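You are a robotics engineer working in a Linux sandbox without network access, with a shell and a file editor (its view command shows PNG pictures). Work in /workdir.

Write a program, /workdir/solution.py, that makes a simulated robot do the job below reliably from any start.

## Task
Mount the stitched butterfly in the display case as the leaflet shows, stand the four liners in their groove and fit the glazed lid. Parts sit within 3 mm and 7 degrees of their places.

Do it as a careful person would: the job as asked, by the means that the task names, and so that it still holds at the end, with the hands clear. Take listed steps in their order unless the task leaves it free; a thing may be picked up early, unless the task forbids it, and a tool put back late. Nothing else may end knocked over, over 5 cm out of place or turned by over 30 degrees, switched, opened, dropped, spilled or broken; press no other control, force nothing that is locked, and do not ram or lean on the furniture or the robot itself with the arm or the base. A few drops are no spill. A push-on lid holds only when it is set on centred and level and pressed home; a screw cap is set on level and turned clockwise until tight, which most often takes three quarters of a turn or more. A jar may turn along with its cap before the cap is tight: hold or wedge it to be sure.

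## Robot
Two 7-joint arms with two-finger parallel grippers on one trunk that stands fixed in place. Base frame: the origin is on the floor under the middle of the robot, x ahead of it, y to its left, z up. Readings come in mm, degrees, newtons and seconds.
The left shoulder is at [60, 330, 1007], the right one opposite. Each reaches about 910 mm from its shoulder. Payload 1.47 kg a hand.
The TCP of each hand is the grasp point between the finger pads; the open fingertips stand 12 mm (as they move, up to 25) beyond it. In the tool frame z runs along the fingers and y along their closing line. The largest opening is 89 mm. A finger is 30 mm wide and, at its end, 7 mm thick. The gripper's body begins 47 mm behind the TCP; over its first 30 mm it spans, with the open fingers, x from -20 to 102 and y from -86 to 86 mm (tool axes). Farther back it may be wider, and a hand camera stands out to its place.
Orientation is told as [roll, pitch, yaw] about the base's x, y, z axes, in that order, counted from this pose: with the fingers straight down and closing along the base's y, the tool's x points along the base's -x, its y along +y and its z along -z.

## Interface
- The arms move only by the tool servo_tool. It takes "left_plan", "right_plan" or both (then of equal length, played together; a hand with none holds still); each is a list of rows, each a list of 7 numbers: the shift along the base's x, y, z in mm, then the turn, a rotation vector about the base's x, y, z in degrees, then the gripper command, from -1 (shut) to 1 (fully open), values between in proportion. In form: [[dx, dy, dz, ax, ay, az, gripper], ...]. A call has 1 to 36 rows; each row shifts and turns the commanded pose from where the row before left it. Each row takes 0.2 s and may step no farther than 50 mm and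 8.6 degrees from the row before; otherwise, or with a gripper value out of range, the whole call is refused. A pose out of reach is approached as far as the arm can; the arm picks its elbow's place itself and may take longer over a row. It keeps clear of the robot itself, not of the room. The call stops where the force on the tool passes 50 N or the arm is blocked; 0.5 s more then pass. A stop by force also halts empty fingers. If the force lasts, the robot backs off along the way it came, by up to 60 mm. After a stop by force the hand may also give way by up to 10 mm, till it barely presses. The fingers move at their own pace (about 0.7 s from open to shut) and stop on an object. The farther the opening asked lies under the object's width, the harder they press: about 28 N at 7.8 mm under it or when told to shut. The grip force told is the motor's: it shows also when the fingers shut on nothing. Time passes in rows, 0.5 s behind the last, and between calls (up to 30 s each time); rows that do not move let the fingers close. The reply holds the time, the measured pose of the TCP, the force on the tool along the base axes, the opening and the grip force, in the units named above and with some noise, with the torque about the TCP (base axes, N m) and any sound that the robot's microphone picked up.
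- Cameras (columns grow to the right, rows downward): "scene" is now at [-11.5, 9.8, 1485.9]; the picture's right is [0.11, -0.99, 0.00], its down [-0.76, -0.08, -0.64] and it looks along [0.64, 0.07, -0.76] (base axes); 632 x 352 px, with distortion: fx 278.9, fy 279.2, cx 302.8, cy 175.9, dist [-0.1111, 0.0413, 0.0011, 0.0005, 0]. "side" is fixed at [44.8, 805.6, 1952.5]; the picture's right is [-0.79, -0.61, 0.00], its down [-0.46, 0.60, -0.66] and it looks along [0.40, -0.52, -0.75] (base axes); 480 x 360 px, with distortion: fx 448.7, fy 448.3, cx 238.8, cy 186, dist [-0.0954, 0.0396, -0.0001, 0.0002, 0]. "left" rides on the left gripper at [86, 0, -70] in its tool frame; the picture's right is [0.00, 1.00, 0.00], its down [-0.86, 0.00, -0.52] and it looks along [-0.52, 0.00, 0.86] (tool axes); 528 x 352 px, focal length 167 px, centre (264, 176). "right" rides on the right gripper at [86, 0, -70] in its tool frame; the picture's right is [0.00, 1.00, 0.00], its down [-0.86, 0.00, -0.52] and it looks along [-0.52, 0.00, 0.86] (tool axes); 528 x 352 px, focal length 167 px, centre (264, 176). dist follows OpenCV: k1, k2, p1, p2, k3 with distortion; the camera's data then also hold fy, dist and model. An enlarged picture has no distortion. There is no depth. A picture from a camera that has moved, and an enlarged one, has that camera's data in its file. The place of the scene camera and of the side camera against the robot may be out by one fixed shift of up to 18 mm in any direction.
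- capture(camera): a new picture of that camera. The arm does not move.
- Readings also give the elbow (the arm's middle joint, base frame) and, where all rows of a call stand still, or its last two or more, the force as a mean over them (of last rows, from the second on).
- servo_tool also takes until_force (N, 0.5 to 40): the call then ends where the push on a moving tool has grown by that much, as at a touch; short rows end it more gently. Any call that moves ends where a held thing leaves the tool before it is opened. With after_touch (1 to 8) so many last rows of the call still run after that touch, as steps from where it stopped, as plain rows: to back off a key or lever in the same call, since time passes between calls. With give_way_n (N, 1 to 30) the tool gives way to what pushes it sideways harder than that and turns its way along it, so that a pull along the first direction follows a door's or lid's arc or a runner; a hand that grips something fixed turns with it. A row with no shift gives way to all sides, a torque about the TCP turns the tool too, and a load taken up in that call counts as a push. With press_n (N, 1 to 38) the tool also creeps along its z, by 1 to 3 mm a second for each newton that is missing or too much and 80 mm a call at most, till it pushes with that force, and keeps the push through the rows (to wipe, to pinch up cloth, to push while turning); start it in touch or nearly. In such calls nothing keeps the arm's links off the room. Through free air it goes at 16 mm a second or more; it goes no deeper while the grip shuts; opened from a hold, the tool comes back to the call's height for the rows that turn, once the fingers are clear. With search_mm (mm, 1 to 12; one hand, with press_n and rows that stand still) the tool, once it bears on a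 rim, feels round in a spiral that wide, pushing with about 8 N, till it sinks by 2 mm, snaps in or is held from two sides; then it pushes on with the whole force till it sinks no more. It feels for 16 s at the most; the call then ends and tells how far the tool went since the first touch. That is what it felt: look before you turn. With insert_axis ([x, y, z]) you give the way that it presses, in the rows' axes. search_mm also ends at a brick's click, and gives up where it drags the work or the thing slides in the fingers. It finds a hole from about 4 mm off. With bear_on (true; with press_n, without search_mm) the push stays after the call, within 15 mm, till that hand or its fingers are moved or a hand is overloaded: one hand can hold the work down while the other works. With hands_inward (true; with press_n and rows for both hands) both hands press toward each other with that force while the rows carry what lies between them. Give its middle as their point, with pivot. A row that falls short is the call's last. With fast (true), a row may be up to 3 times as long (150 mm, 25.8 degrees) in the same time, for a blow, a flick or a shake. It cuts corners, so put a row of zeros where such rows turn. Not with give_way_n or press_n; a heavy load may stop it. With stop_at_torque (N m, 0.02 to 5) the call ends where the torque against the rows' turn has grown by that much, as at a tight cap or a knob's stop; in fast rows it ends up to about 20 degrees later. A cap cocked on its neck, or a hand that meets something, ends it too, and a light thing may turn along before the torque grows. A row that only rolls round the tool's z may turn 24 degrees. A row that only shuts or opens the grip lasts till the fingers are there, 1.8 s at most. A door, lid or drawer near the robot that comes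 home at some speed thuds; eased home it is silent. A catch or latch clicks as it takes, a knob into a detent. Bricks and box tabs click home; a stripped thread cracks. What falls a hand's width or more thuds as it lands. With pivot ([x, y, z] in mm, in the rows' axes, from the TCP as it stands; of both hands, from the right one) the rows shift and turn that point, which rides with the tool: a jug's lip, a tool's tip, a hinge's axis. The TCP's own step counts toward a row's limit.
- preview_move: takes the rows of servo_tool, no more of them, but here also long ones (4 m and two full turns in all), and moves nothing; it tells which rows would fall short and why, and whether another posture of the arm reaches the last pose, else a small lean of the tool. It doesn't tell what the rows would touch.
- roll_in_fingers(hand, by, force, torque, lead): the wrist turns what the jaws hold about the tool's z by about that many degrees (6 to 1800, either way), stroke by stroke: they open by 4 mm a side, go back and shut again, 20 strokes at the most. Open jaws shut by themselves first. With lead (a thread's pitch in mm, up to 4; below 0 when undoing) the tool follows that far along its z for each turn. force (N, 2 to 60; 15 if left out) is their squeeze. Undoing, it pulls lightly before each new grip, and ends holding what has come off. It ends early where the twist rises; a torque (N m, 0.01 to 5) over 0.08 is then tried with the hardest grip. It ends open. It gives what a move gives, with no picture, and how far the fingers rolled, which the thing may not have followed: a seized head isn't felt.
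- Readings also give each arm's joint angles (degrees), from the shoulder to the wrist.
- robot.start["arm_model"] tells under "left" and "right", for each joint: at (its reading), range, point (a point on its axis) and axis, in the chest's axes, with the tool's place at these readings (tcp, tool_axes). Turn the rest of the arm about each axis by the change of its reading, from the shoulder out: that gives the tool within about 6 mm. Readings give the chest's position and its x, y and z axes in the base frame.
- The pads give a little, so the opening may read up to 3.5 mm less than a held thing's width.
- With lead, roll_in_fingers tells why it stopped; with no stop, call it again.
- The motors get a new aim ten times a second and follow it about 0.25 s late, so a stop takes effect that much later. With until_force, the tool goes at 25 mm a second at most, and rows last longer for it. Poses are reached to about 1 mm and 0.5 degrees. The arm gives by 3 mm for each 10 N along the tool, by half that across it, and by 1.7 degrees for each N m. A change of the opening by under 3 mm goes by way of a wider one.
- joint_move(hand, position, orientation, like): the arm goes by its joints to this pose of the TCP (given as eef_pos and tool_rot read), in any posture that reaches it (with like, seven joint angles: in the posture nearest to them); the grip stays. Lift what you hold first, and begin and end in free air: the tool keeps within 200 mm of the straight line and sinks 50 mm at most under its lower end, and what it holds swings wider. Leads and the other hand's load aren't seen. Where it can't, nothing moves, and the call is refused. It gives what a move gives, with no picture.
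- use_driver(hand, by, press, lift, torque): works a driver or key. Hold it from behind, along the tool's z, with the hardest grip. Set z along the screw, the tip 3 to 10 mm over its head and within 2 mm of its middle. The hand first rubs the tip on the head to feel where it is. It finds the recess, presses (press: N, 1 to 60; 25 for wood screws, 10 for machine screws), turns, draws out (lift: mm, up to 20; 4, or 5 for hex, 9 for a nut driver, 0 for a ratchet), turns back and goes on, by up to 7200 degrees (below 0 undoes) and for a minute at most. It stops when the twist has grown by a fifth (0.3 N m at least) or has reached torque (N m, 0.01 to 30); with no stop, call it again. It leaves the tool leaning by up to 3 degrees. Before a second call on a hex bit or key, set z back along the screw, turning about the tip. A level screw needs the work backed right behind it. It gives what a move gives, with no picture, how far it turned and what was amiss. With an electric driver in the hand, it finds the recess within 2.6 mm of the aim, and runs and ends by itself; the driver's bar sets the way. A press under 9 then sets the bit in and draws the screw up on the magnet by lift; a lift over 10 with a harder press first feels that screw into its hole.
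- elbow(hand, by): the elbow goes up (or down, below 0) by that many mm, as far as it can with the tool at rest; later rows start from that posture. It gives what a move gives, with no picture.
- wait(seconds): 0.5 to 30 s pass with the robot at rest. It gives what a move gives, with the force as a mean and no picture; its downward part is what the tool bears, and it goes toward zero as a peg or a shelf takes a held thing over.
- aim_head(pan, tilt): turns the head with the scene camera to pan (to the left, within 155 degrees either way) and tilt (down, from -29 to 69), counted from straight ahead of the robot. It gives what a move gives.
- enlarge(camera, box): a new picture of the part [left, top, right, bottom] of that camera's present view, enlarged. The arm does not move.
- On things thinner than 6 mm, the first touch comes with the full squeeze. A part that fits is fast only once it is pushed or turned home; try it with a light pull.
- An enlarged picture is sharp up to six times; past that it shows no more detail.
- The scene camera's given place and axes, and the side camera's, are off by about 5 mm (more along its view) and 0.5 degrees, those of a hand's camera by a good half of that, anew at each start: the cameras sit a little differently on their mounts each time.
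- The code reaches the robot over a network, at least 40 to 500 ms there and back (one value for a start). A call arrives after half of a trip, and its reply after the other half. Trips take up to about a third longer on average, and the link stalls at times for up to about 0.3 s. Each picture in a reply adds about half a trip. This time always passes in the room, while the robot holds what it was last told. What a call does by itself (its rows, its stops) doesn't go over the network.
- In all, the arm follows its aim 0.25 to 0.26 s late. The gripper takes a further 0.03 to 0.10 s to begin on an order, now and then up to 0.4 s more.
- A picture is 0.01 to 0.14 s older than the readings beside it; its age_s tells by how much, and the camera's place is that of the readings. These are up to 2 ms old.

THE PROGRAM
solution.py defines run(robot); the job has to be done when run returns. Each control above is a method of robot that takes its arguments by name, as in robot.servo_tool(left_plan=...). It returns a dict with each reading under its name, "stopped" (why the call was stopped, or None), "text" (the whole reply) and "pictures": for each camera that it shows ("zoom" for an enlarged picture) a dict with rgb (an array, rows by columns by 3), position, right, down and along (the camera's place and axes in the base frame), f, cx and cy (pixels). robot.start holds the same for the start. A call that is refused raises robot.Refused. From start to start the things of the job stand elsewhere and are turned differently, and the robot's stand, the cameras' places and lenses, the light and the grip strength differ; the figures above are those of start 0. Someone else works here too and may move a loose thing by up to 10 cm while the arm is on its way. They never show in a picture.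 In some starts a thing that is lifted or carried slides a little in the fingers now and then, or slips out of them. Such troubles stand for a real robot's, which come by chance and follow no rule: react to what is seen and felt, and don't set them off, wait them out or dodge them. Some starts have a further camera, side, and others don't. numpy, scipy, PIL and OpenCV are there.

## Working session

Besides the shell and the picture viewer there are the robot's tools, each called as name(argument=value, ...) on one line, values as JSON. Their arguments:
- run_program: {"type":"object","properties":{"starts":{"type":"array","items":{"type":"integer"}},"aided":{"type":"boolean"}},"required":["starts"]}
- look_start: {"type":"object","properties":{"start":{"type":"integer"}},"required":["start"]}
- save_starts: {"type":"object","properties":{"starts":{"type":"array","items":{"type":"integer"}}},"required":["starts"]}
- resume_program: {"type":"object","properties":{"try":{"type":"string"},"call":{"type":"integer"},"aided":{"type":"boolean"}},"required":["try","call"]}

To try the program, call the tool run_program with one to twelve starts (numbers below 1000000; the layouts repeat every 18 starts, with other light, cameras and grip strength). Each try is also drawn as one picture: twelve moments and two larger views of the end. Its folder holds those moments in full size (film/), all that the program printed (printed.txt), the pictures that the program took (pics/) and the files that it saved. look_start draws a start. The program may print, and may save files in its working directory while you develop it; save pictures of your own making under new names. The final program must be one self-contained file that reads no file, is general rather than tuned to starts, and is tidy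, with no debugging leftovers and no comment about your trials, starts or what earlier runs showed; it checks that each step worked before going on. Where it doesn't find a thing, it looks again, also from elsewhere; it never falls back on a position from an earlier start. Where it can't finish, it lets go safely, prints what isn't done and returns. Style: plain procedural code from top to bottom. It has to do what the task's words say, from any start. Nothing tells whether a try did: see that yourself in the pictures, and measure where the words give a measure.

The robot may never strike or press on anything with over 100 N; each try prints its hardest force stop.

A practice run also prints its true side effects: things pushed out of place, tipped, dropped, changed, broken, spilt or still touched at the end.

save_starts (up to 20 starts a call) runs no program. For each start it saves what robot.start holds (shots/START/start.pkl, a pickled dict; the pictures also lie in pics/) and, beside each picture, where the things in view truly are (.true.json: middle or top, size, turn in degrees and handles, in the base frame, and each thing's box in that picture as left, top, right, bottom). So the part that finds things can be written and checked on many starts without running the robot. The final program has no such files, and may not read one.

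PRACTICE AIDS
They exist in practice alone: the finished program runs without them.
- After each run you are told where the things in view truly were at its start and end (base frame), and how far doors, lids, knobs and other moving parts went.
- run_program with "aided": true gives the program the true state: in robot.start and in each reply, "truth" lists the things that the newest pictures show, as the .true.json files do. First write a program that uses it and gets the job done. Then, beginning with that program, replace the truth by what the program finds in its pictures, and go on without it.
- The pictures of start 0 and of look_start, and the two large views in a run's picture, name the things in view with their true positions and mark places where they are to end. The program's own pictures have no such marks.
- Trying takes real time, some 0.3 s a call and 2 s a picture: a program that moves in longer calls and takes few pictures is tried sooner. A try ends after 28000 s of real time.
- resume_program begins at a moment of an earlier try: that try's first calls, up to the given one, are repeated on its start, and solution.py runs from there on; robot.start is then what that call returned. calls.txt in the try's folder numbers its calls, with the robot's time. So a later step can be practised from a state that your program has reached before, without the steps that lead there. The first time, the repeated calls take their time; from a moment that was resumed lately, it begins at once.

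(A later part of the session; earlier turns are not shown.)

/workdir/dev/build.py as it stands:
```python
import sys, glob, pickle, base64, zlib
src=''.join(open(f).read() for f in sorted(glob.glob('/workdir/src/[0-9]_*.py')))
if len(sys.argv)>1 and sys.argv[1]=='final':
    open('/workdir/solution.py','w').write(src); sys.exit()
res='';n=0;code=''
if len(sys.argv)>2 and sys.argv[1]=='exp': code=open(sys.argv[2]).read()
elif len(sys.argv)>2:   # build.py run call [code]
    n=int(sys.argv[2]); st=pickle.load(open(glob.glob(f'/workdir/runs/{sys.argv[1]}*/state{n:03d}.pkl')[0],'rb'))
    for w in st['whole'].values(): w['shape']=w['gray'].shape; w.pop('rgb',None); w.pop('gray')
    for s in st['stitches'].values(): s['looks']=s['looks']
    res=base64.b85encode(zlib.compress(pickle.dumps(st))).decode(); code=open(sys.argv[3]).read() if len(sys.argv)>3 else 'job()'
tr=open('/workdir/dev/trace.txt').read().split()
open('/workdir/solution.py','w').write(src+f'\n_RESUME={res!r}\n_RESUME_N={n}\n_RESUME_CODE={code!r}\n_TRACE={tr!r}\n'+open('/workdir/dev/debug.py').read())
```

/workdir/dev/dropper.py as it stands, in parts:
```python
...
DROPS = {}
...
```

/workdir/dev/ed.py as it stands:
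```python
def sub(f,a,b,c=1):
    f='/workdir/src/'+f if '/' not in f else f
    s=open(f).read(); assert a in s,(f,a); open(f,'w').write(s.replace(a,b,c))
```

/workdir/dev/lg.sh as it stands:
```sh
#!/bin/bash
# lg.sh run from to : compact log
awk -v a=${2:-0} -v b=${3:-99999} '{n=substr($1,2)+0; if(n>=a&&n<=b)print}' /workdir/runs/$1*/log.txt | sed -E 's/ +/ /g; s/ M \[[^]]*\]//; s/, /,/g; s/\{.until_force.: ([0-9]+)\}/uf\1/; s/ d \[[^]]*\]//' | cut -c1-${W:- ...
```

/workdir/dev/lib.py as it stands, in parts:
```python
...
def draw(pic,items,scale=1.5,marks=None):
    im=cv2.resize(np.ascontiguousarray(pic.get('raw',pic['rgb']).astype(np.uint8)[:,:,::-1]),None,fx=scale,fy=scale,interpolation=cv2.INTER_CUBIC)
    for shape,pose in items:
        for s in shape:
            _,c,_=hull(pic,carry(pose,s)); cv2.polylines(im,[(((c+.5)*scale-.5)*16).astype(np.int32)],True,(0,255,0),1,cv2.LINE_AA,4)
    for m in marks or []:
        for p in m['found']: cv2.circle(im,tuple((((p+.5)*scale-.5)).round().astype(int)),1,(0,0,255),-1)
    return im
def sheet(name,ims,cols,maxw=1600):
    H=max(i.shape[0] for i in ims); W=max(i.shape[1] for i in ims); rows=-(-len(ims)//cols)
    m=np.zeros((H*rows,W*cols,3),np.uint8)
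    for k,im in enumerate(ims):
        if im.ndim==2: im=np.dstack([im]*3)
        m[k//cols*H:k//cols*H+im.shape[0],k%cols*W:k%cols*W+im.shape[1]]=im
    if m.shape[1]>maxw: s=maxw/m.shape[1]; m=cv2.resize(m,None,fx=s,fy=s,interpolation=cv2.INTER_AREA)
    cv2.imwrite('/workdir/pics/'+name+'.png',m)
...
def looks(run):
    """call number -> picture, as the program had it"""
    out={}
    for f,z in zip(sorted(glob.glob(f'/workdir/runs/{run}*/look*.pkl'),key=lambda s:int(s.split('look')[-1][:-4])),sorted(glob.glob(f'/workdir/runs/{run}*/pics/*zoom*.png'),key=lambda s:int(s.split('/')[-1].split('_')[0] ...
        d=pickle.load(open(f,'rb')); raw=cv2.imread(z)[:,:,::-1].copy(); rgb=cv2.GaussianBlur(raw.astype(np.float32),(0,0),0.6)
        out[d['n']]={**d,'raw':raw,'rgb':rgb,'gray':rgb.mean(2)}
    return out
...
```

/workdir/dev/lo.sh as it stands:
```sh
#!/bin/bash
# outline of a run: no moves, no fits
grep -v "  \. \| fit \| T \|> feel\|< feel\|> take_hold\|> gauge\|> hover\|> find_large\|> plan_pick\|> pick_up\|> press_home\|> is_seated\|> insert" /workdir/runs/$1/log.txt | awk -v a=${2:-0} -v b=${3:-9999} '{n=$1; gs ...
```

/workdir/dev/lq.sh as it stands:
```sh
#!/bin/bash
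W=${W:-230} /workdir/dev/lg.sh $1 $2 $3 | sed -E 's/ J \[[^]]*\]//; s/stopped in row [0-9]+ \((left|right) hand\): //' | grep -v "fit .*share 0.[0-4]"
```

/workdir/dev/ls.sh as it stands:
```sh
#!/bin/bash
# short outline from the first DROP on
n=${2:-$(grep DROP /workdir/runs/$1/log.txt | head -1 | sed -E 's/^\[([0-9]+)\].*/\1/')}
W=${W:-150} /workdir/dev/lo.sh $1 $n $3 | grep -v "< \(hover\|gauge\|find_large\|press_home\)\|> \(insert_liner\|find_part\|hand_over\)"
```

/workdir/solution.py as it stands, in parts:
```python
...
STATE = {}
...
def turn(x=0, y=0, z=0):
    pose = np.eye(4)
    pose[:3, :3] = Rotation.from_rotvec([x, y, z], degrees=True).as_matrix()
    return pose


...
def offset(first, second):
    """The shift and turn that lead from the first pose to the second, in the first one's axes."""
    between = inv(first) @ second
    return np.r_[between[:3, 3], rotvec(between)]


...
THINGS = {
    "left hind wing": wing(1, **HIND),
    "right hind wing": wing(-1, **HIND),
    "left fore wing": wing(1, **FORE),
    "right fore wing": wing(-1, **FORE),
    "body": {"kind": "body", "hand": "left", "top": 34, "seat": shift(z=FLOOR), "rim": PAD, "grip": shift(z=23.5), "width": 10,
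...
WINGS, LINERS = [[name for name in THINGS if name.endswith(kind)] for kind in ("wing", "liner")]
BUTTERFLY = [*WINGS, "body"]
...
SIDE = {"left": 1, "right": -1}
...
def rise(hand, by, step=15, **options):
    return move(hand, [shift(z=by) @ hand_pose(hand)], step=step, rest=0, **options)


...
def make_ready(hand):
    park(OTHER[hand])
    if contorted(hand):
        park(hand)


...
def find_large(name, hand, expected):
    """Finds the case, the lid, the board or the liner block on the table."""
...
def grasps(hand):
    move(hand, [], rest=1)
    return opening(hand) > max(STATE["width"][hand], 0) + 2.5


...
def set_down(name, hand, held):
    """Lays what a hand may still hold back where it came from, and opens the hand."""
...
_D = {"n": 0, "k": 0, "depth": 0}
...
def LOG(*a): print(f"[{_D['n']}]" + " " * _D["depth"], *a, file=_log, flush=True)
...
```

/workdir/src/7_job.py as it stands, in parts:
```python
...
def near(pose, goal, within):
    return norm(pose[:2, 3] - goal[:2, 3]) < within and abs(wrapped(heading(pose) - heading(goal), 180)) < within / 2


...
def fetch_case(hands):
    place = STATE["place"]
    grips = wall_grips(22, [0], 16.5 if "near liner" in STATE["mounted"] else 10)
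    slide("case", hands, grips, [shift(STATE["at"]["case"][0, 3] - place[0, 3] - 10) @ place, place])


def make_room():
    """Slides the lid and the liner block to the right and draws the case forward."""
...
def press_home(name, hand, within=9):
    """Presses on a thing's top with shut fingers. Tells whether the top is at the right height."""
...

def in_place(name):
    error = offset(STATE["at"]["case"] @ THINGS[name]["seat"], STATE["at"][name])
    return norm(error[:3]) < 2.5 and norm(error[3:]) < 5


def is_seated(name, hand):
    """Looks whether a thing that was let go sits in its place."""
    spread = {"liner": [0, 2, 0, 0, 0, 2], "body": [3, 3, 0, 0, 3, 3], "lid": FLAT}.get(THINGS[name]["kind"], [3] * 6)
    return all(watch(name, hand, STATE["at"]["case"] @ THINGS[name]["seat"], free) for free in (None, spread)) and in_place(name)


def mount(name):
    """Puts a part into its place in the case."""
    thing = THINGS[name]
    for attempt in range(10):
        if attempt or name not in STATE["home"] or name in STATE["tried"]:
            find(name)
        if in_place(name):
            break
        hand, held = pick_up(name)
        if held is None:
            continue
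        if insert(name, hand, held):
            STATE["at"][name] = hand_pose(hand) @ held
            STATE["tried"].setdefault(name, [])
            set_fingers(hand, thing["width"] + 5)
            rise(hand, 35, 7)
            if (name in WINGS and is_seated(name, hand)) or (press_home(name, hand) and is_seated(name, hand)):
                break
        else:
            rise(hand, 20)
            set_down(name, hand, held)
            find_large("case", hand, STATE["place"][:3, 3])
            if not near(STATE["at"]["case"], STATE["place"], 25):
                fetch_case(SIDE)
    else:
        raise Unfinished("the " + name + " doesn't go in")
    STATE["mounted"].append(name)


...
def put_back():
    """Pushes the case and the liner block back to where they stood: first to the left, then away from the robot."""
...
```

```bash
cd /workdir/dev; python3 - <<'E'
from ed import sub
sub('7_job.py','''def in_place(name):
    error = offset(STATE["at"]["case"] @ THINGS[name]["seat"], STATE["at"][name])
    return norm(error[:3]) < 2.5 and norm(error[3:]) < 5
''','''def in_place(name, slack=1):
    seat = STATE["at"]["case"] @ THINGS[name]["seat"]
    errors = [offset(seat @ turn(z=angle), STATE["at"][name]) for angle in ((0,) if name in BUTTERFLY else (0, 180))]
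    return any(norm(error[:3]) < 2.5 * slack and norm(error[3:]) < 5 * slack for error in errors)
''')
sub('7_job.py','''def mount(name):
''','''def goes_home(name):
    """Presses on a part that was found at its seat. Tells whether it then sits as it should."""
    pose, hand, exact = STATE["at"][name], THINGS[name]["hand"], in_place(name)
    make_ready(hand)
    seated = press_home(name, hand, 30) and (exact or is_seated(name, hand))
    STATE["at"][name] = pose
    return seated


def mount(name):
''')
sub('7_job.py','''        if in_place(name):
            break
''','''        if in_place(name, 2.5) and goes_home(name):
            break
''')
sub('7_job.py','''            rise(hand, 20)
            set_down(name, hand, held)
            find_large("case", hand, STATE["place"][:3, 3])
            if not near(STATE["at"]["case"], STATE["place"], 25):
                fetch_case(SIDE)
''','''            may_cover_case = name == "lid" and not grasps(hand)
            rise(hand, 20)
            set_down(name, hand, held)
            if not may_cover_case and not near(find_large("case", hand, STATE["place"][:3, 3]), STATE["place"], 25):
                fetch_case(SIDE)
''')
s=open('dropper.py').read()
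open('e10.py','w').write(s+'''
_D["cap"] = 1000
try:
    make_room()
    rng = np.random.default_rng(int(abs(STATE["home"]["case"][0, 3] * 71)))
    for n in LINERS: mount(n)
    fr = [0.88, 0.96, 1.0] if rng.random() < .5 else [0.96, 0.92, 1.0]
    _h2 = hover
    def hover(name, hand, held, spot):
        if fr: DROPS["lid"] = fr.pop(0)
        return _h2(name, hand, held, spot)
    mount("lid")
    put_back()
except Unfinished as e: LOG("UNFINISHED", e); print("UNFINISHED", e)
''')
E
echo goes_home >> trace.txt; python3 build.py exp e10.py; python3 -m py_compile ../solution.py
```

```text
(no output)
```

run_program(starts=[6,9,12,14], aided=true)

```text
start 6: the program ran to its end; ended at 745 s after 345 calls; force stops 0; side effects: none; picture: runs/028_start6/film.png
truly, at the start (base frame, mm): display case middle [637.0, 65.0, 756.0], turned -90.0 degrees; hind wing middle [432.0, 220.0, 755.0], turned -86.0 degrees; fore wing middle [614.0, 254.0, 753.0], turned 91.0 degrees; hind wing middle [422.0, 351.0, 755.0], turned -86.0 degrees; fore wing middle [514.0, 344.0, 759.0], turned -86.0 degrees; butterfly body middle [430.0, 286.0, 763.0], turned -86.0 degrees; long liner middle [527.0, 39.0, 763.0], turned -90.0 degrees; long liner middle [491.0, 39.0, 763.0], turned -90.0 degrees; short liner middle [455.0, 39.0, 763.0], turned -90.0 degrees; short liner middle [419.0, 39.0, 763.0], turned -90.0 degrees; glazed lid middle [490.0, -260.0, 754.0], turned -41.0 degrees; wing board middle [473.0, 289.0, 747.0], turned -86.0 degrees; liner block middle [473.0, 39.0, 747.0], turned -90.0 degrees; embroidery hoop middle [704.0, 338.0, 744.0], turned -20.0 degrees; lint roller middle [660.0, 560.0, 766.0], turned -85.0 degrees; sponge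 middle [750.0, 510.0, 756.0]
truly, at the end (base frame, mm): display case middle [580.0, 43.0, 756.0], turned -91.0 degrees; hind wing middle [432.0, 220.0, 755.0], turned -86.0 degrees; fore wing middle [614.0, 254.0, 753.0], turned 91.0 degrees; hind wing middle [422.0, 351.0, 755.0], turned -86.0 degrees; fore wing middle [514.0, 344.0, 759.0], turned -86.0 degrees; butterfly body middle [430.0, 286.0, 763.0], turned -86.0 degrees; long liner middle [646.0, 42.0, 763.0], turned -91.0 degrees; long liner middle [513.0, 44.0, 763.0], turned -91.0 degrees; short liner middle [580.0, 116.0, 767.0], turned 179.0 degrees; short liner middle [423.0, -187.0, 764.0], turned -90.0 degrees; glazed lid middle [484.0, -432.0, 754.0], turned -41.0 degrees; wing board middle [473.0, 289.0, 747.0], turned -86.0 degrees; butterfly leaflet middle [830.0, 65.0, 873.0], turned -90.0 degrees; embroidery hoop middle [704.0, 338.0, 744.0], turned -20.0 degrees; liner block middle [475.0, -187.0, 747.0], turned -90.0 degrees; embroidery hoop middle [873.0, 352.0, 744.0], turned 40.0 degrees
UNFINISHED the left liner doesn't go in
calls 345 real 1315 sim 745.0 mounted 2

start 9: the program ran to its end; ended at 632 s after 361 calls; force stops 0; side effects: none; picture: runs/028_start9/film.png
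truly, at the start (base frame, mm): display case middle [625.0, -63.0, 756.0], turned -88.0 degrees; hind wing middle [449.0, 141.0, 755.0], turned -91.0 degrees; fore wing middle [612.0, 134.0, 753.0], turned 3.0 degrees; hind wing middle [452.0, 273.0, 755.0], turned -91.0 degrees; fore wing middle [544.0, 256.0, 759.0], turned -91.0 degrees; butterfly body middle [454.0, 207.0, 763.0], turned -91.0 degrees; long liner middle [510.0, -35.0, 763.0], turned -89.0 degrees; long liner middle [474.0, -36.0, 763.0], turned -89.0 degrees; short liner middle [438.0, -36.0, 763.0], turned -89.0 degrees; short liner middle [402.0, -37.0, 763.0], turned -89.0 degrees; glazed lid middle [467.0, -296.0, 754.0], turned -93.0 degrees; wing board middle [497.0, 206.0, 747.0], turned -91.0 degrees; liner block middle [456.0, -36.0, 747.0], turned -89.0 degrees; embroidery hoop middle [704.0, 238.0, 744.0], turned -20.0 degrees; linen square middle [793.0, -473.0, 753.0]; wool pressing mat middle [790.0, -470.0, 746.0], turned -90.0 degrees
truly, at the end (base frame, mm): display case middle [623.0, -67.0, 756.0], turned -87.0 degrees; hind wing middle [449.0, 141.0, 755.0], turned -91.0 degrees; fore wing middle [612.0, 134.0, 753.0], turned 3.0 degrees; hind wing middle [452.0, 273.0, 755.0], turned -91.0 degrees; fore wing middle [544.0, 256.0, 759.0], turned -91.0 degrees; butterfly body middle [454.0, 207.0, 763.0], turned -91.0 degrees; long liner middle [690.0, -63.0, 763.0], turned -87.0 degrees; long liner middle [557.0, -69.0, 763.0], turned -87.0 degrees; short liner middle [619.0, 15.0, 763.0], turned 3.0 degrees; short liner middle [627.0, -148.0, 763.0], turned 3.0 degrees; glazed lid middle [624.0, -66.0, 786.0], turned -87.0 degrees; wing board middle [497.0, 206.0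, 747.0], turned -91.0 degrees; lint roller middle [660.0, 460.0, 766.0], turned -85.0 degrees
calls 361 real 1160 sim 632.2 mounted 5

start 12: the program ran to its end; ended at 777 s after 351 calls; force stops 0; side effects: none; picture: runs/028_start12/film.png
truly, at the start (base frame, mm): display case middle [637.0, -35.0, 756.0], turned -90.0 degrees; hind wing middle [436.0, 135.0, 755.0], turned -91.0 degrees; fore wing middle [619.0, 128.0, 753.0], turned 163.0 degrees; hind wing middle [438.0, 267.0, 755.0], turned -91.0 degrees; fore wing middle [530.0, 251.0, 759.0], turned -91.0 degrees; butterfly body middle [441.0, 201.0, 763.0], turned -91.0 degrees; long liner middle [508.0, -32.0, 763.0], turned -95.0 degrees; long liner middle [472.0, -29.0, 763.0], turned -95.0 degrees; short liner middle [436.0, -26.0, 763.0], turned -95.0 degrees; short liner middle [401.0, -23.0, 763.0], turned -95.0 degrees; glazed lid middle [472.0, -268.0, 754.0], turned -157.0 degrees; wing board middle [484.0, 200.0, 747.0], turned -91.0 degrees; liner block middle [454.0, -28.0, 747.0], turned -95.0 degrees; embroidery hoop middle [704.0, 238.0, 744.0], turned -20.0 degrees; lint roller middle [660.0, 460.0, 766.0], turned -85.0 degrees
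truly, at the end (base frame, mm): display case middle [636.0, -45.0, 756.0], turned -91.0 degrees; hind wing middle [436.0, 135.0, 755.0], turned -91.0 degrees; fore wing middle [619.0, 128.0, 753.0], turned 163.0 degrees; hind wing middle [438.0, 267.0, 755.0], turned -91.0 degrees; fore wing middle [530.0, 251.0, 759.0], turned -91.0 degrees; butterfly body middle [441.0, 201.0, 763.0], turned -91.0 degrees; long liner middle [703.0, -47.0, 763.0], turned -91.0 degrees; long liner middle [570.0, -44.0, 763.0], turned -91.0 degrees; short liner middle [638.0, 36.0, 763.0], turned -1.0 degrees; short liner middle [635.0, -127.0, 763.0], turned -1.0 degrees; glazed lid middle [637.0, -46.0, 786.0], turned -91.0 degrees; wing board middle [484.0, 200.0, 747.0], turned -91.0 degrees; lint roller middle [660.0, 460.0, 766.0], turned -85.0 degrees
calls 351 real 1339 sim 777.1 mounted 5

start 14: the program ran to its end; ended at 876 s after 448 calls; force stops 0; side effects: none; picture: runs/028_start14/film.png
truly, at the start (base frame, mm): display case middle [725.0, 82.0, 756.0], turned -90.0 degrees; hind wing middle [543.0, 243.0, 755.0], turned -91.0 degrees; fore wing middle [716.0, 261.0, 753.0], turned 0.0 degrees; hind wing middle [545.0, 375.0, 755.0], turned -91.0 degrees; fore wing middle [637.0, 360.0, 759.0], turned -91.0 degrees; butterfly body middle [547.0, 309.0, 763.0], turned -91.0 degrees; long liner middle [612.0, 65.0, 763.0], turned -90.0 degrees; long liner middle [576.0, 65.0, 763.0], turned -90.0 degrees; short liner middle [540.0, 65.0, 763.0], turned -90.0 degrees; short liner middle [504.0, 65.0, 763.0], turned -90.0 degrees; glazed lid middle [594.0, -196.0, 754.0], turned -102.0 degrees; liner block middle [558.0, 65.0,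 747.0], turned -90.0 degrees; wing board middle [590.0, 309.0, 747.0], turned -91.0 degrees
truly, at the end (base frame, mm): 
calls 448 real 1568 sim 876.2 mounted 5
```

```bash
cd /workdir/dev; W=170 ./ls.sh 028_start6 110 350 | head -70
```

```text
[111] < pick_up [right,(0.0,0.3,-52.6|-90.0,0.0)] 
[125] < insert_liner True 
[125] < insert True 
[133] < is_seated True [-0.06 -0.82 0. 0. 0. -0.14]
[133] > mount left liner
[140] < take_hold True 
[142] < pick_up [right,(0.0,1.2,-52.6|90.0,0.0)] 
[144] < insert False 
[145] > set_down left liner right (0.0,1.2,-52.6|90.0,0.0)
[150] > find_loose_liner left liner
[156] < find_loose_liner (438.2,-178.3,757.9|103.1,89.8) 
[156] < plan_pick [left,[[(-55.0,22.5,18.5|-90.0,90.0),37.00],[(0.0,0.0,52.7|-90.0,0.0),6]]] 
[163] < take_hold True 
[169] > set_down left liner left (-18.5,55.8,-23.1|90.0,90.0)
[172] < pick_up [None,None] 
[172] > find_loose_liner left liner
[179] < find_loose_liner (391.8,-70.1,752.4|134.2,93.1) 
[179] < plan_pick [right,[[(34.8,23.3,18.5|-75.0,90.0),37.00],[(0.0,-0.0,-12.7|0.0,180.0),6],[(0.0,0.0,52.7|-90.0,0.0),6]]] 
[184] < take_hold True 
[202] < hand_over (0.0,0.0,-12.8|0.0,180.0) 
[215] < hand_over (0.0,0.3,-53.5|90.0,0.0) 
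[217] < pick_up [right,(0.0,0.3,-53.5|90.0,0.0)] 
[231] < insert_liner False 
[244] < insert_liner True 
[244] < insert True 
[249] > find_loose_liner left liner
[258] < find_loose_liner (579.1,80.0,771.0|-0.1,73.9) 
[258] < plan_pick [None,None] 
[258] > sweep_clear left liner
[263] < pick_up [None,None] 
[263] > find_loose_liner left liner
[270] < find_loose_liner (577.7,90.6,756.1|0.3,45.4) 
[270] < plan_pick [None,None] 
[270] > sweep_clear left liner
[275] < pick_up [None,None] 
[275] > find_loose_liner left liner
[286] < find_loose_liner (579.4,92.3,756.4|0.1,46.8) 
[286] < plan_pick [None,None] 
[286] > sweep_clear left liner
[290] < pick_up [None,None] 
[290] > find_loose_liner left liner
[296] < find_loose_liner (579.0,95.4,756.4|0.3,46.9) 
[296] < plan_pick [None,None] 
[296] > sweep_clear left liner
[300] < pick_up [None,None] 
[300] > find_loose_liner left liner
[306] < find_loose_liner (577.1,97.1,766.6|-179.4,34.9) 
[306] < plan_pick [left,[[(0.0,0.0,52.7|90.0,0.0),6]]] 
[315] < take_hold False 
[315] < pick_up [None,None] 
[315] > find_loose_liner left liner
[325] < find_loose_liner (578.1,92.0,755.8|0.4,50.6) 
[325] < plan_pick [None,None] 
[325] > sweep_clear left liner
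[330] < pick_up [None,None] 
[330] > find_loose_liner left liner
[340] < find_loose_liner (579.8,96.9,755.6|-0.4,50.6) 
[340] < plan_pick [None,None] 
[340] > sweep_clear left liner
[345] < pick_up [None,None] 
[345] UNFINISHED the left liner doesn't go in
```

```bash
cd /workdir/dev; for s in 9 12 14; do echo == $s; W=150 ./ls.sh 028_start$s | grep -v "take_hold True\|insert False\|set_down\|pick_up\|> find_loose" | head -26; done; grep " T " /workdir/runs/028_start14/log.txt | tail -3 | cut -c1-400
```

```text
== 9
[226] DROP lid 0.96
[237] < find_loose_lid (563.5,-84.7,781.0|-86.1,4.7) 
[237] < plan_pick [right,[[(0.0,-75.5,41.8|90.0,0.0),9]]] 
[248] DROP lid 0.92
[259] < find_loose_lid (563.1,-85.1,781.1|-85.9,4.9) 
[259] < plan_pick [right,[[(0.0,-75.5,41.8|90.0,0.0),9]]] 
[269] DROP lid 1.0
[285] < find_loose_lid (466.0,-515.2,739.8|-91.7,0.1) 
[285] < plan_pick [right,[[(0.0,-75.5,41.8|90.0,0.0),9]]] 
[306] < find_loose_lid (463.4,-514.1,739.7|-91.2,0.1) 
[306] < plan_pick [right,[[(0.0,-75.5,41.8|90.0,0.0),9]]] 
[321] < insert True 
[337] < is_seated True [-0.71 0.42 0. 0. 0. 0.03]
[337] > put_back
[339] > push case (0.0,-96.0,5.0|0.0,0.0) (624.8,-66.1,739.9|-87.6,0.0)
[347] > push block (111.0,0.0,4.0|90.0,0.0) (447.4,-35.4,739.9|-88.6,0.0)
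[354] > push block (0.0,-82.0,5.0|0.0,0.0) (455.3,-35.6,739.9|-88.6,0.0)
== 12
[199] DROP lid 0.96
[210] < find_loose_lid (589.8,-59.4,781.0|-94.2,4.9) 
[210] < plan_pick [right,[[(0.0,-75.5,41.8|90.0,0.0),9]]] 
[220] DROP lid 0.92
[232] < find_loose_lid (591.5,-59.9,780.9|-95.3,4.9) 
[232] < plan_pick [right,[[(0.0,-75.5,41.8|90.0,0.0),9]]] 
[242] DROP lid 1.0
[258] < find_loose_lid (468.8,-502.6,739.7|-158.7,0.1) 
[258] < plan_pick [right,[[(0.0,-75.5,41.8|90.0,0.0),9]]] 
[278] < find_loose_lid (480.0,-432.5,747.1|-152.9,5.2) 
[278] < plan_pick [right,[[(0.0,-75.5,41.8|90.0,0.0),9]]] 
[299] < find_loose_lid (477.7,-429.0,747.4|-153.6,5.3) 
[299] < plan_pick [right,[[(0.0,-75.5,41.8|90.0,0.0),9]]] 
[317] < insert True 
[333] < is_seated True [ 1. 0.7 0. 0. 0. -0.61]
[333] > put_back
[335] > push case (0.0,-96.0,5.0|0.0,0.0) (637.1,-43.7,740.0|-90.5,0.0)
[343] > push block (111.0,0.0,4.0|90.0,0.0) (475.5,-28.8,740.0|-95.2,0.0)
== 14
[329] DROP lid 0.96
[340] < find_loose_lid (562.6,36.9,776.7|-90.4,3.4) 
[340] < plan_pick [right,[[(0.0,-75.5,41.8|90.0,0.0),9]]] 
[352] DROP lid 0.92
[363] < find_loose_lid (562.7,44.3,776.9|-89.8,3.3) 
[363] < plan_pick [right,[[(0.0,-75.5,41.8|90.0,0.0),9]]] 
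[375] DROP lid 1.0
[391] < find_loose_lid (576.6,-391.5,739.6|-101.3,0.2) 
[391] < plan_pick [right,[[(0.0,-75.5,41.8|90.0,0.0),9]]] 
[408] < insert True 
[424] < is_seated True [-0.25 1.37 0. 0. 0. 0.06]
[424] > put_back
[426] > push case (111.0,0.0,19.0|90.0,0.0) (564.8,81.7,739.8|-90.1,0.0)
[432] > push case (0.0,-96.0,5.0|0.0,0.0) (725.8,79.8,739.8|-90.1,0.0)
[440] > push block (111.0,0.0,4.0|90.0,0.0) (559.7,64.2,739.8|-90.0,0.0)
[402]      T glazed lid[563, 58, 804]y-90t1
[420]     T display case[563, 57, 756]y-90t0 long liner[630, 58, 763]y90t180 long liner[497, 57, 763]y-90t1 short liner[564, 139, 763]y0t0 short liner[564, -25, 763]y0t0 glazed lid[564, 57, 786]y-90t0
[432]     T display case[563, 81, 756]y-90t0 long liner[630, 81, 763]y90t180 long liner[496, 81, 763]y-90t0 short liner[564, 162, 763]y0t0 short liner[563, -1, 763]y0t0 glazed lid[564, 81, 786]y-90t0
```

```bash
cd /workdir/dev; W=250 ./lq.sh 028_start6 202 250 | grep -v "fit case" | sed -E 's/ T .*(short liner[^ ]*).*/ T \1/' | cut -c1-200 | head -70
```

```text
[202] . r 9 [ -6.4 -71.2 69.9] g47 (506.4,-84.1,997.7|-87.7,45.6) F [0.0,0.5,0.3] w 47.4 0.0
[202] < hand_over (0.0,0.0,-12.8|0.0,180.0) 
[203] . l 1 [0. 0. 0.] g0 (473.4,14.4,940.8|-76.1,41.3) F [-0.4,-0.2,0.2] w 5.9 20.0
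[203] > hand_over left liner left (-0.0,0.0,-12.8|0.0,180.0) (0.0,0.0,52.7|-90.0,0.0) 6
[204] . l 9 [ 1.6 26.1 -20.7] g0 (475.3,41.9,921.0|-90.2,90.0) F [0.1,-0.4,0.5] w 5.9 20.2
[205] . l 1 [0. 0. 0.] g0 (475.3,41.9,921.0|-90.1,89.9) F [0.3,0.2,0.0] w 5.9 20.2
[206] . r 7 [-31.2 -19.7 -76.5] g15 (474.2,-105.7,921.2|-89.8,89.8) F [-0.1,0.3,0.0] w 15.2 0.1
[207] . r 6 [ 1. 52.1 -0.2] g15 (476.9,-52.0,922.0|-89.9,89.7) F [-0.4,0.2,-0.1] w 15.2 0.1
[208] T short liner[475,11,921]y-180t90
[209] fit leftliner [208,209] (476.2,27.0,920.0|-1.3,89.3) share 0.79
[210] . r 3 [-2.3 2.3 -1.1] g15 (474.5,-49.9,919.9|-91.7,89.7) F [0.6,0.1,0.8] w 15.2 0.2
[211] . r 8 [ 0.6 24.2 0.7] g15 uf5 (474.9,-24.2,920.6|-91.2,89.3) F [0.4,-1.1,0.2] w 15.2 0.0
[212] . r 2 [ 0.2 -1.5 0. ] g15 uf4 (474.9,-26.7,920.4|-91.7,89.2) F [-0.6,0.0,-0.1] w 15.2 0.0
[213] . r 3 [0. 0. 0.] g0 (474.8,-26.5,920.5|-91.6,89.3) F [-0.2,0.6,0.4] w 6.0 20.4
[214] . l 3 [0. 0. 0.] g16 (475.3,41.9,920.9|-90.0,89.9) F [-0.1,0.3,0.4] w 16.1 0.1
[215] . l 9 [ 0.2 100. 0.2] g16 (475.2,141.1,922.3|-89.9,89.9) F [0.1,0.6,-0.2] w 16.1 0.1
[215] < hand_over (0.0,0.3,-53.5|90.0,0.0) 
[216] . joint_move [-21.8,-31.3,1.2,137.0,0.8,74.3,-20.8] (359.5,440.4,1019.9|-89.8,0.2) t 429.2
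[217] . r 13 [0. 0. 0.] g0 (474.6,-26.5,920.6|-91.6,0.3) F [0.4,-0.4,-0.1] w 6.0 20.4
[217] < pick_up [right,(0.0,0.3,-53.5|90.0,0.0)] 
[217] > insert left liner right (0.0,0.3,-53.5|90.0,0.0)
[217] > gauge left liner right (0.0,0.3,-53.5|90.0,0.0) (-90.0,0.0,32.0|90.0,0.0)
[217] > hover left liner right (0.0,0.3,-53.5|90.0,0.0) (-90.0,0.0,32.0|90.0,0.0)
[218] . r 12 [ 98.2 143.4 -87. ] g0 (572.7,115.3,835.4|-89.5,0.1) F [0.1,0.2,-0.1] w 6.0 20.3
[219] . r 1 [0. 0. 0.] g0 (572.7,115.4,835.3|-89.5,0.1) F [-0.3,0.0,1.0] w 6.0 19.8
[220] T short liner[571,115,795]y-179t179
[220] < hover (0.0,0.3,-53.5|90.0,0.0) [ 0. 0.3 -53.5 -0. -0. 90. ]
[221] . r 3 [-0.6 1.1 -1.7] g0 (572.6,116.5,833.4|-90.0,0.1) F [-0.1,-0.8,-0.5] w 6.0 19.9
[222] . r 10 [ 0. 0. -20.] g0 uf8 (573.4,118.0,830.8|-90.0,0.2) F [-0.4,0.8,0.0] w 6.0 19.8 TOUCH
[223] . r 1 [0. 0. 0.] g0 (572.3,117.9,830.8|-90.0,0.1) F [-0.1,-0.6,0.3] w 6.0 20.2
[224] T short liner[571,117,791]y180t178
[226] . r 1 [ 0. 0. 13.] g0 (570.9,117.3,842.7|-90.0,0.1) F [-0.2,0.5,0.1] w 6.0 20.0
[226] < gauge (0.1,0.3,-58.7|88.9,0.1) [ 0.14 0.29 -58.7 -0. 0.16 88.94]
[226] > insert_liner left liner right (0.1,0.3,-58.7|88.9,0.1) 0
[227] . r 4 [ 2.6 -10.2 3.5] g0 (573.2,107.9,846.5|-88.7,3.3) F [-0.1,-0.3,0.3] w 6.0 20.0
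[228] . r 3 [ 0.3 -0.8 -0.3] g0 (574.3,106.9,847.0|-88.7,2.7) F [-0.4,0.3,0.5] w 6.0 19.9
[229] . r 3 [-0.8 0.2 -0.8] g0 (574.4,107.0,845.7|-89.2,3.3) F [-0.3,0.5,-0.5] w 6.0 19.6
[230] . r 24 [ -0.5 2.3 -29.9] g0 uf5 (575.3,108.0,815.9|-88.8,0.1) F [0.2,-0.8,0.2] w 6.0 20.1
[231] . r 12 [ 0. 0. -16.6] g0 uf20 (576.3,112.1,812.1|-89.0,0.8) F [-0.6,-0.7,14.2] w 6.0 20.1
[231] < insert_liner False 
[232] . r 3 [ 0. 0. 36.7] g0 (574.9,108.7,836.5|-88.7,0.1) F [0.4,0.0,0.5] w 5.9 19.7
[232] > gauge left liner right (0.1,0.3,-58.7|88.9,0.1) (-90.0,0.0,32.0|90.0,0.0)
[232] > hover left liner right (0.1,0.3,-58.7|88.9,0.1) (-90.0,0.0,32.0|90.0,0.0)
[233] . r 4 [-2.2 8.1 2.3] g0 (571.7,117.3,838.9|-88.7,0.1) F [1.1,-0.4,0.1] w 5.9 19.4
[234] . r 1 [0. 0. 0.] g0 (571.6,117.4,839.0|-88.7,0.1) F [0.4,0.8,0.1] w 5.9 19.6
[235] T short liner[571,116,799]y-179t175
[235] < hover (0.1,0.3,-58.7|88.9,0.1) [ 0.14 0.29 -58.7 -0. 0.16 88.94]
[236] . r 3 [ 1.6 0.5 -0.2] g0 (573.6,117.4,838.0|-88.2,0.1) F [-0.5,0.0,0.1] w 5.9 19.7
[237] . r 10 [ 0. 0. -20.] g0 uf8 (574.8,118.6,830.8|-88.1,0.2) F [-0.5,0.9,1.0] w 5.9 19.4 TOUCH
[238] . r 1 [0. 0. 0.] g0 (573.9,118.2,830.9|-88.2,0.4) F [0.3,-0.1,0.0] w 5.9 19.9
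[239] T short liner[573,116,791]y-178t173
[240] T short liner[573,117,791]y-178t173
[241] . r 1 [ 0. 0. 13.] g0 (574.3,118.5,844.1|-88.1,0.4) F [0.2,0.3,0.4] w 5.9 19.8
[241] < gauge (-0.4,-0.6,-58.8|89.2,0.4) [ -0.36 -0.6 -58.8 0.15 0.47 89.24]
[241] > insert_liner left liner right (-0.4,-0.6,-58.8|89.2,0.4) 1
[242] . r 4 [ 1.1 -10.5 2.2] g0 (575.8,107.3,845.4|-88.5,3.1) F [0.2,-1.1,-0.5] w 5.9 19.9
[243] . r 24 [ -0.1 2.9 -29.5] g0 uf6 (576.3,109.6,816.3|-88.5,0.6) F [-0.3,0.0,-0.9] w 5.9 19.4
[244] . r 12 [ 0. 0. -16.9] g0 uf20 (577.3,111.0,802.3|-88.6,0.5) F [0.6,-0.1,1.6] w 0.3 15.4 the held thing left the tool; the commanded pose is now the measured one
[244] < insert_liner True 
[244] < insert True 
[245] . r 3 [0. 0. 0.] g11 (577.3,110.9,802.9|-88.5,0.6) F [0.1,0.3,0.7] w 10.8 0.1
[246] . r 5 [ 0. 0. 35.] g11 (577.0,111.1,836.7|-88.5,0.6) F [0.1,-0.3,-1.1] w 10.8 0.2
[246] > press_home left liner right
[246] > feel right (574.2,109.4,781.6|-88.5,0.0) 15 9
[247] . r 2 [ -2.8 -1.7 -19.5] g0 (573.4,109.0,816.3|-88.5,0.2) F [-0.4,-1.1,0.6] w 0.0 17.6
[248] . r 15 [ 0.8 0.4 -26.6] g0 uf15 (576.3,110.4,802.3|-88.5,0.2) F [-0.2,-0.5,1.4] w 0.0 17.0 TOUCH
[248] < feel -3.60 
[249] . r 3 [ 0. 0. 35.] g0 (575.2,111.0,836.5|-88.5,0.3) F [0.2,0.1,-0.6] w 0.0 17.1
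[249] < press_home False 
[249] > find_loose_liner left liner
```

```bash
cd /workdir/dev; python3 - <<'E'
from lib import *
L=looks('028_start6')
ks=[k for k in L if 215<k<300]; print(ks)
sel=[k for k in ks if k<260]
sheet('c',[draw(L[k],[],1) for k in (sel[1],sel[4],sel[6],sel[8],ks[-2],ks[-1])],2,1100)
E
```

```text
[220, 224, 225, 235, 239, 240, 253, 256, 258, 265, 267, 270, 280, 283, 286, 292, 294, 296]
```

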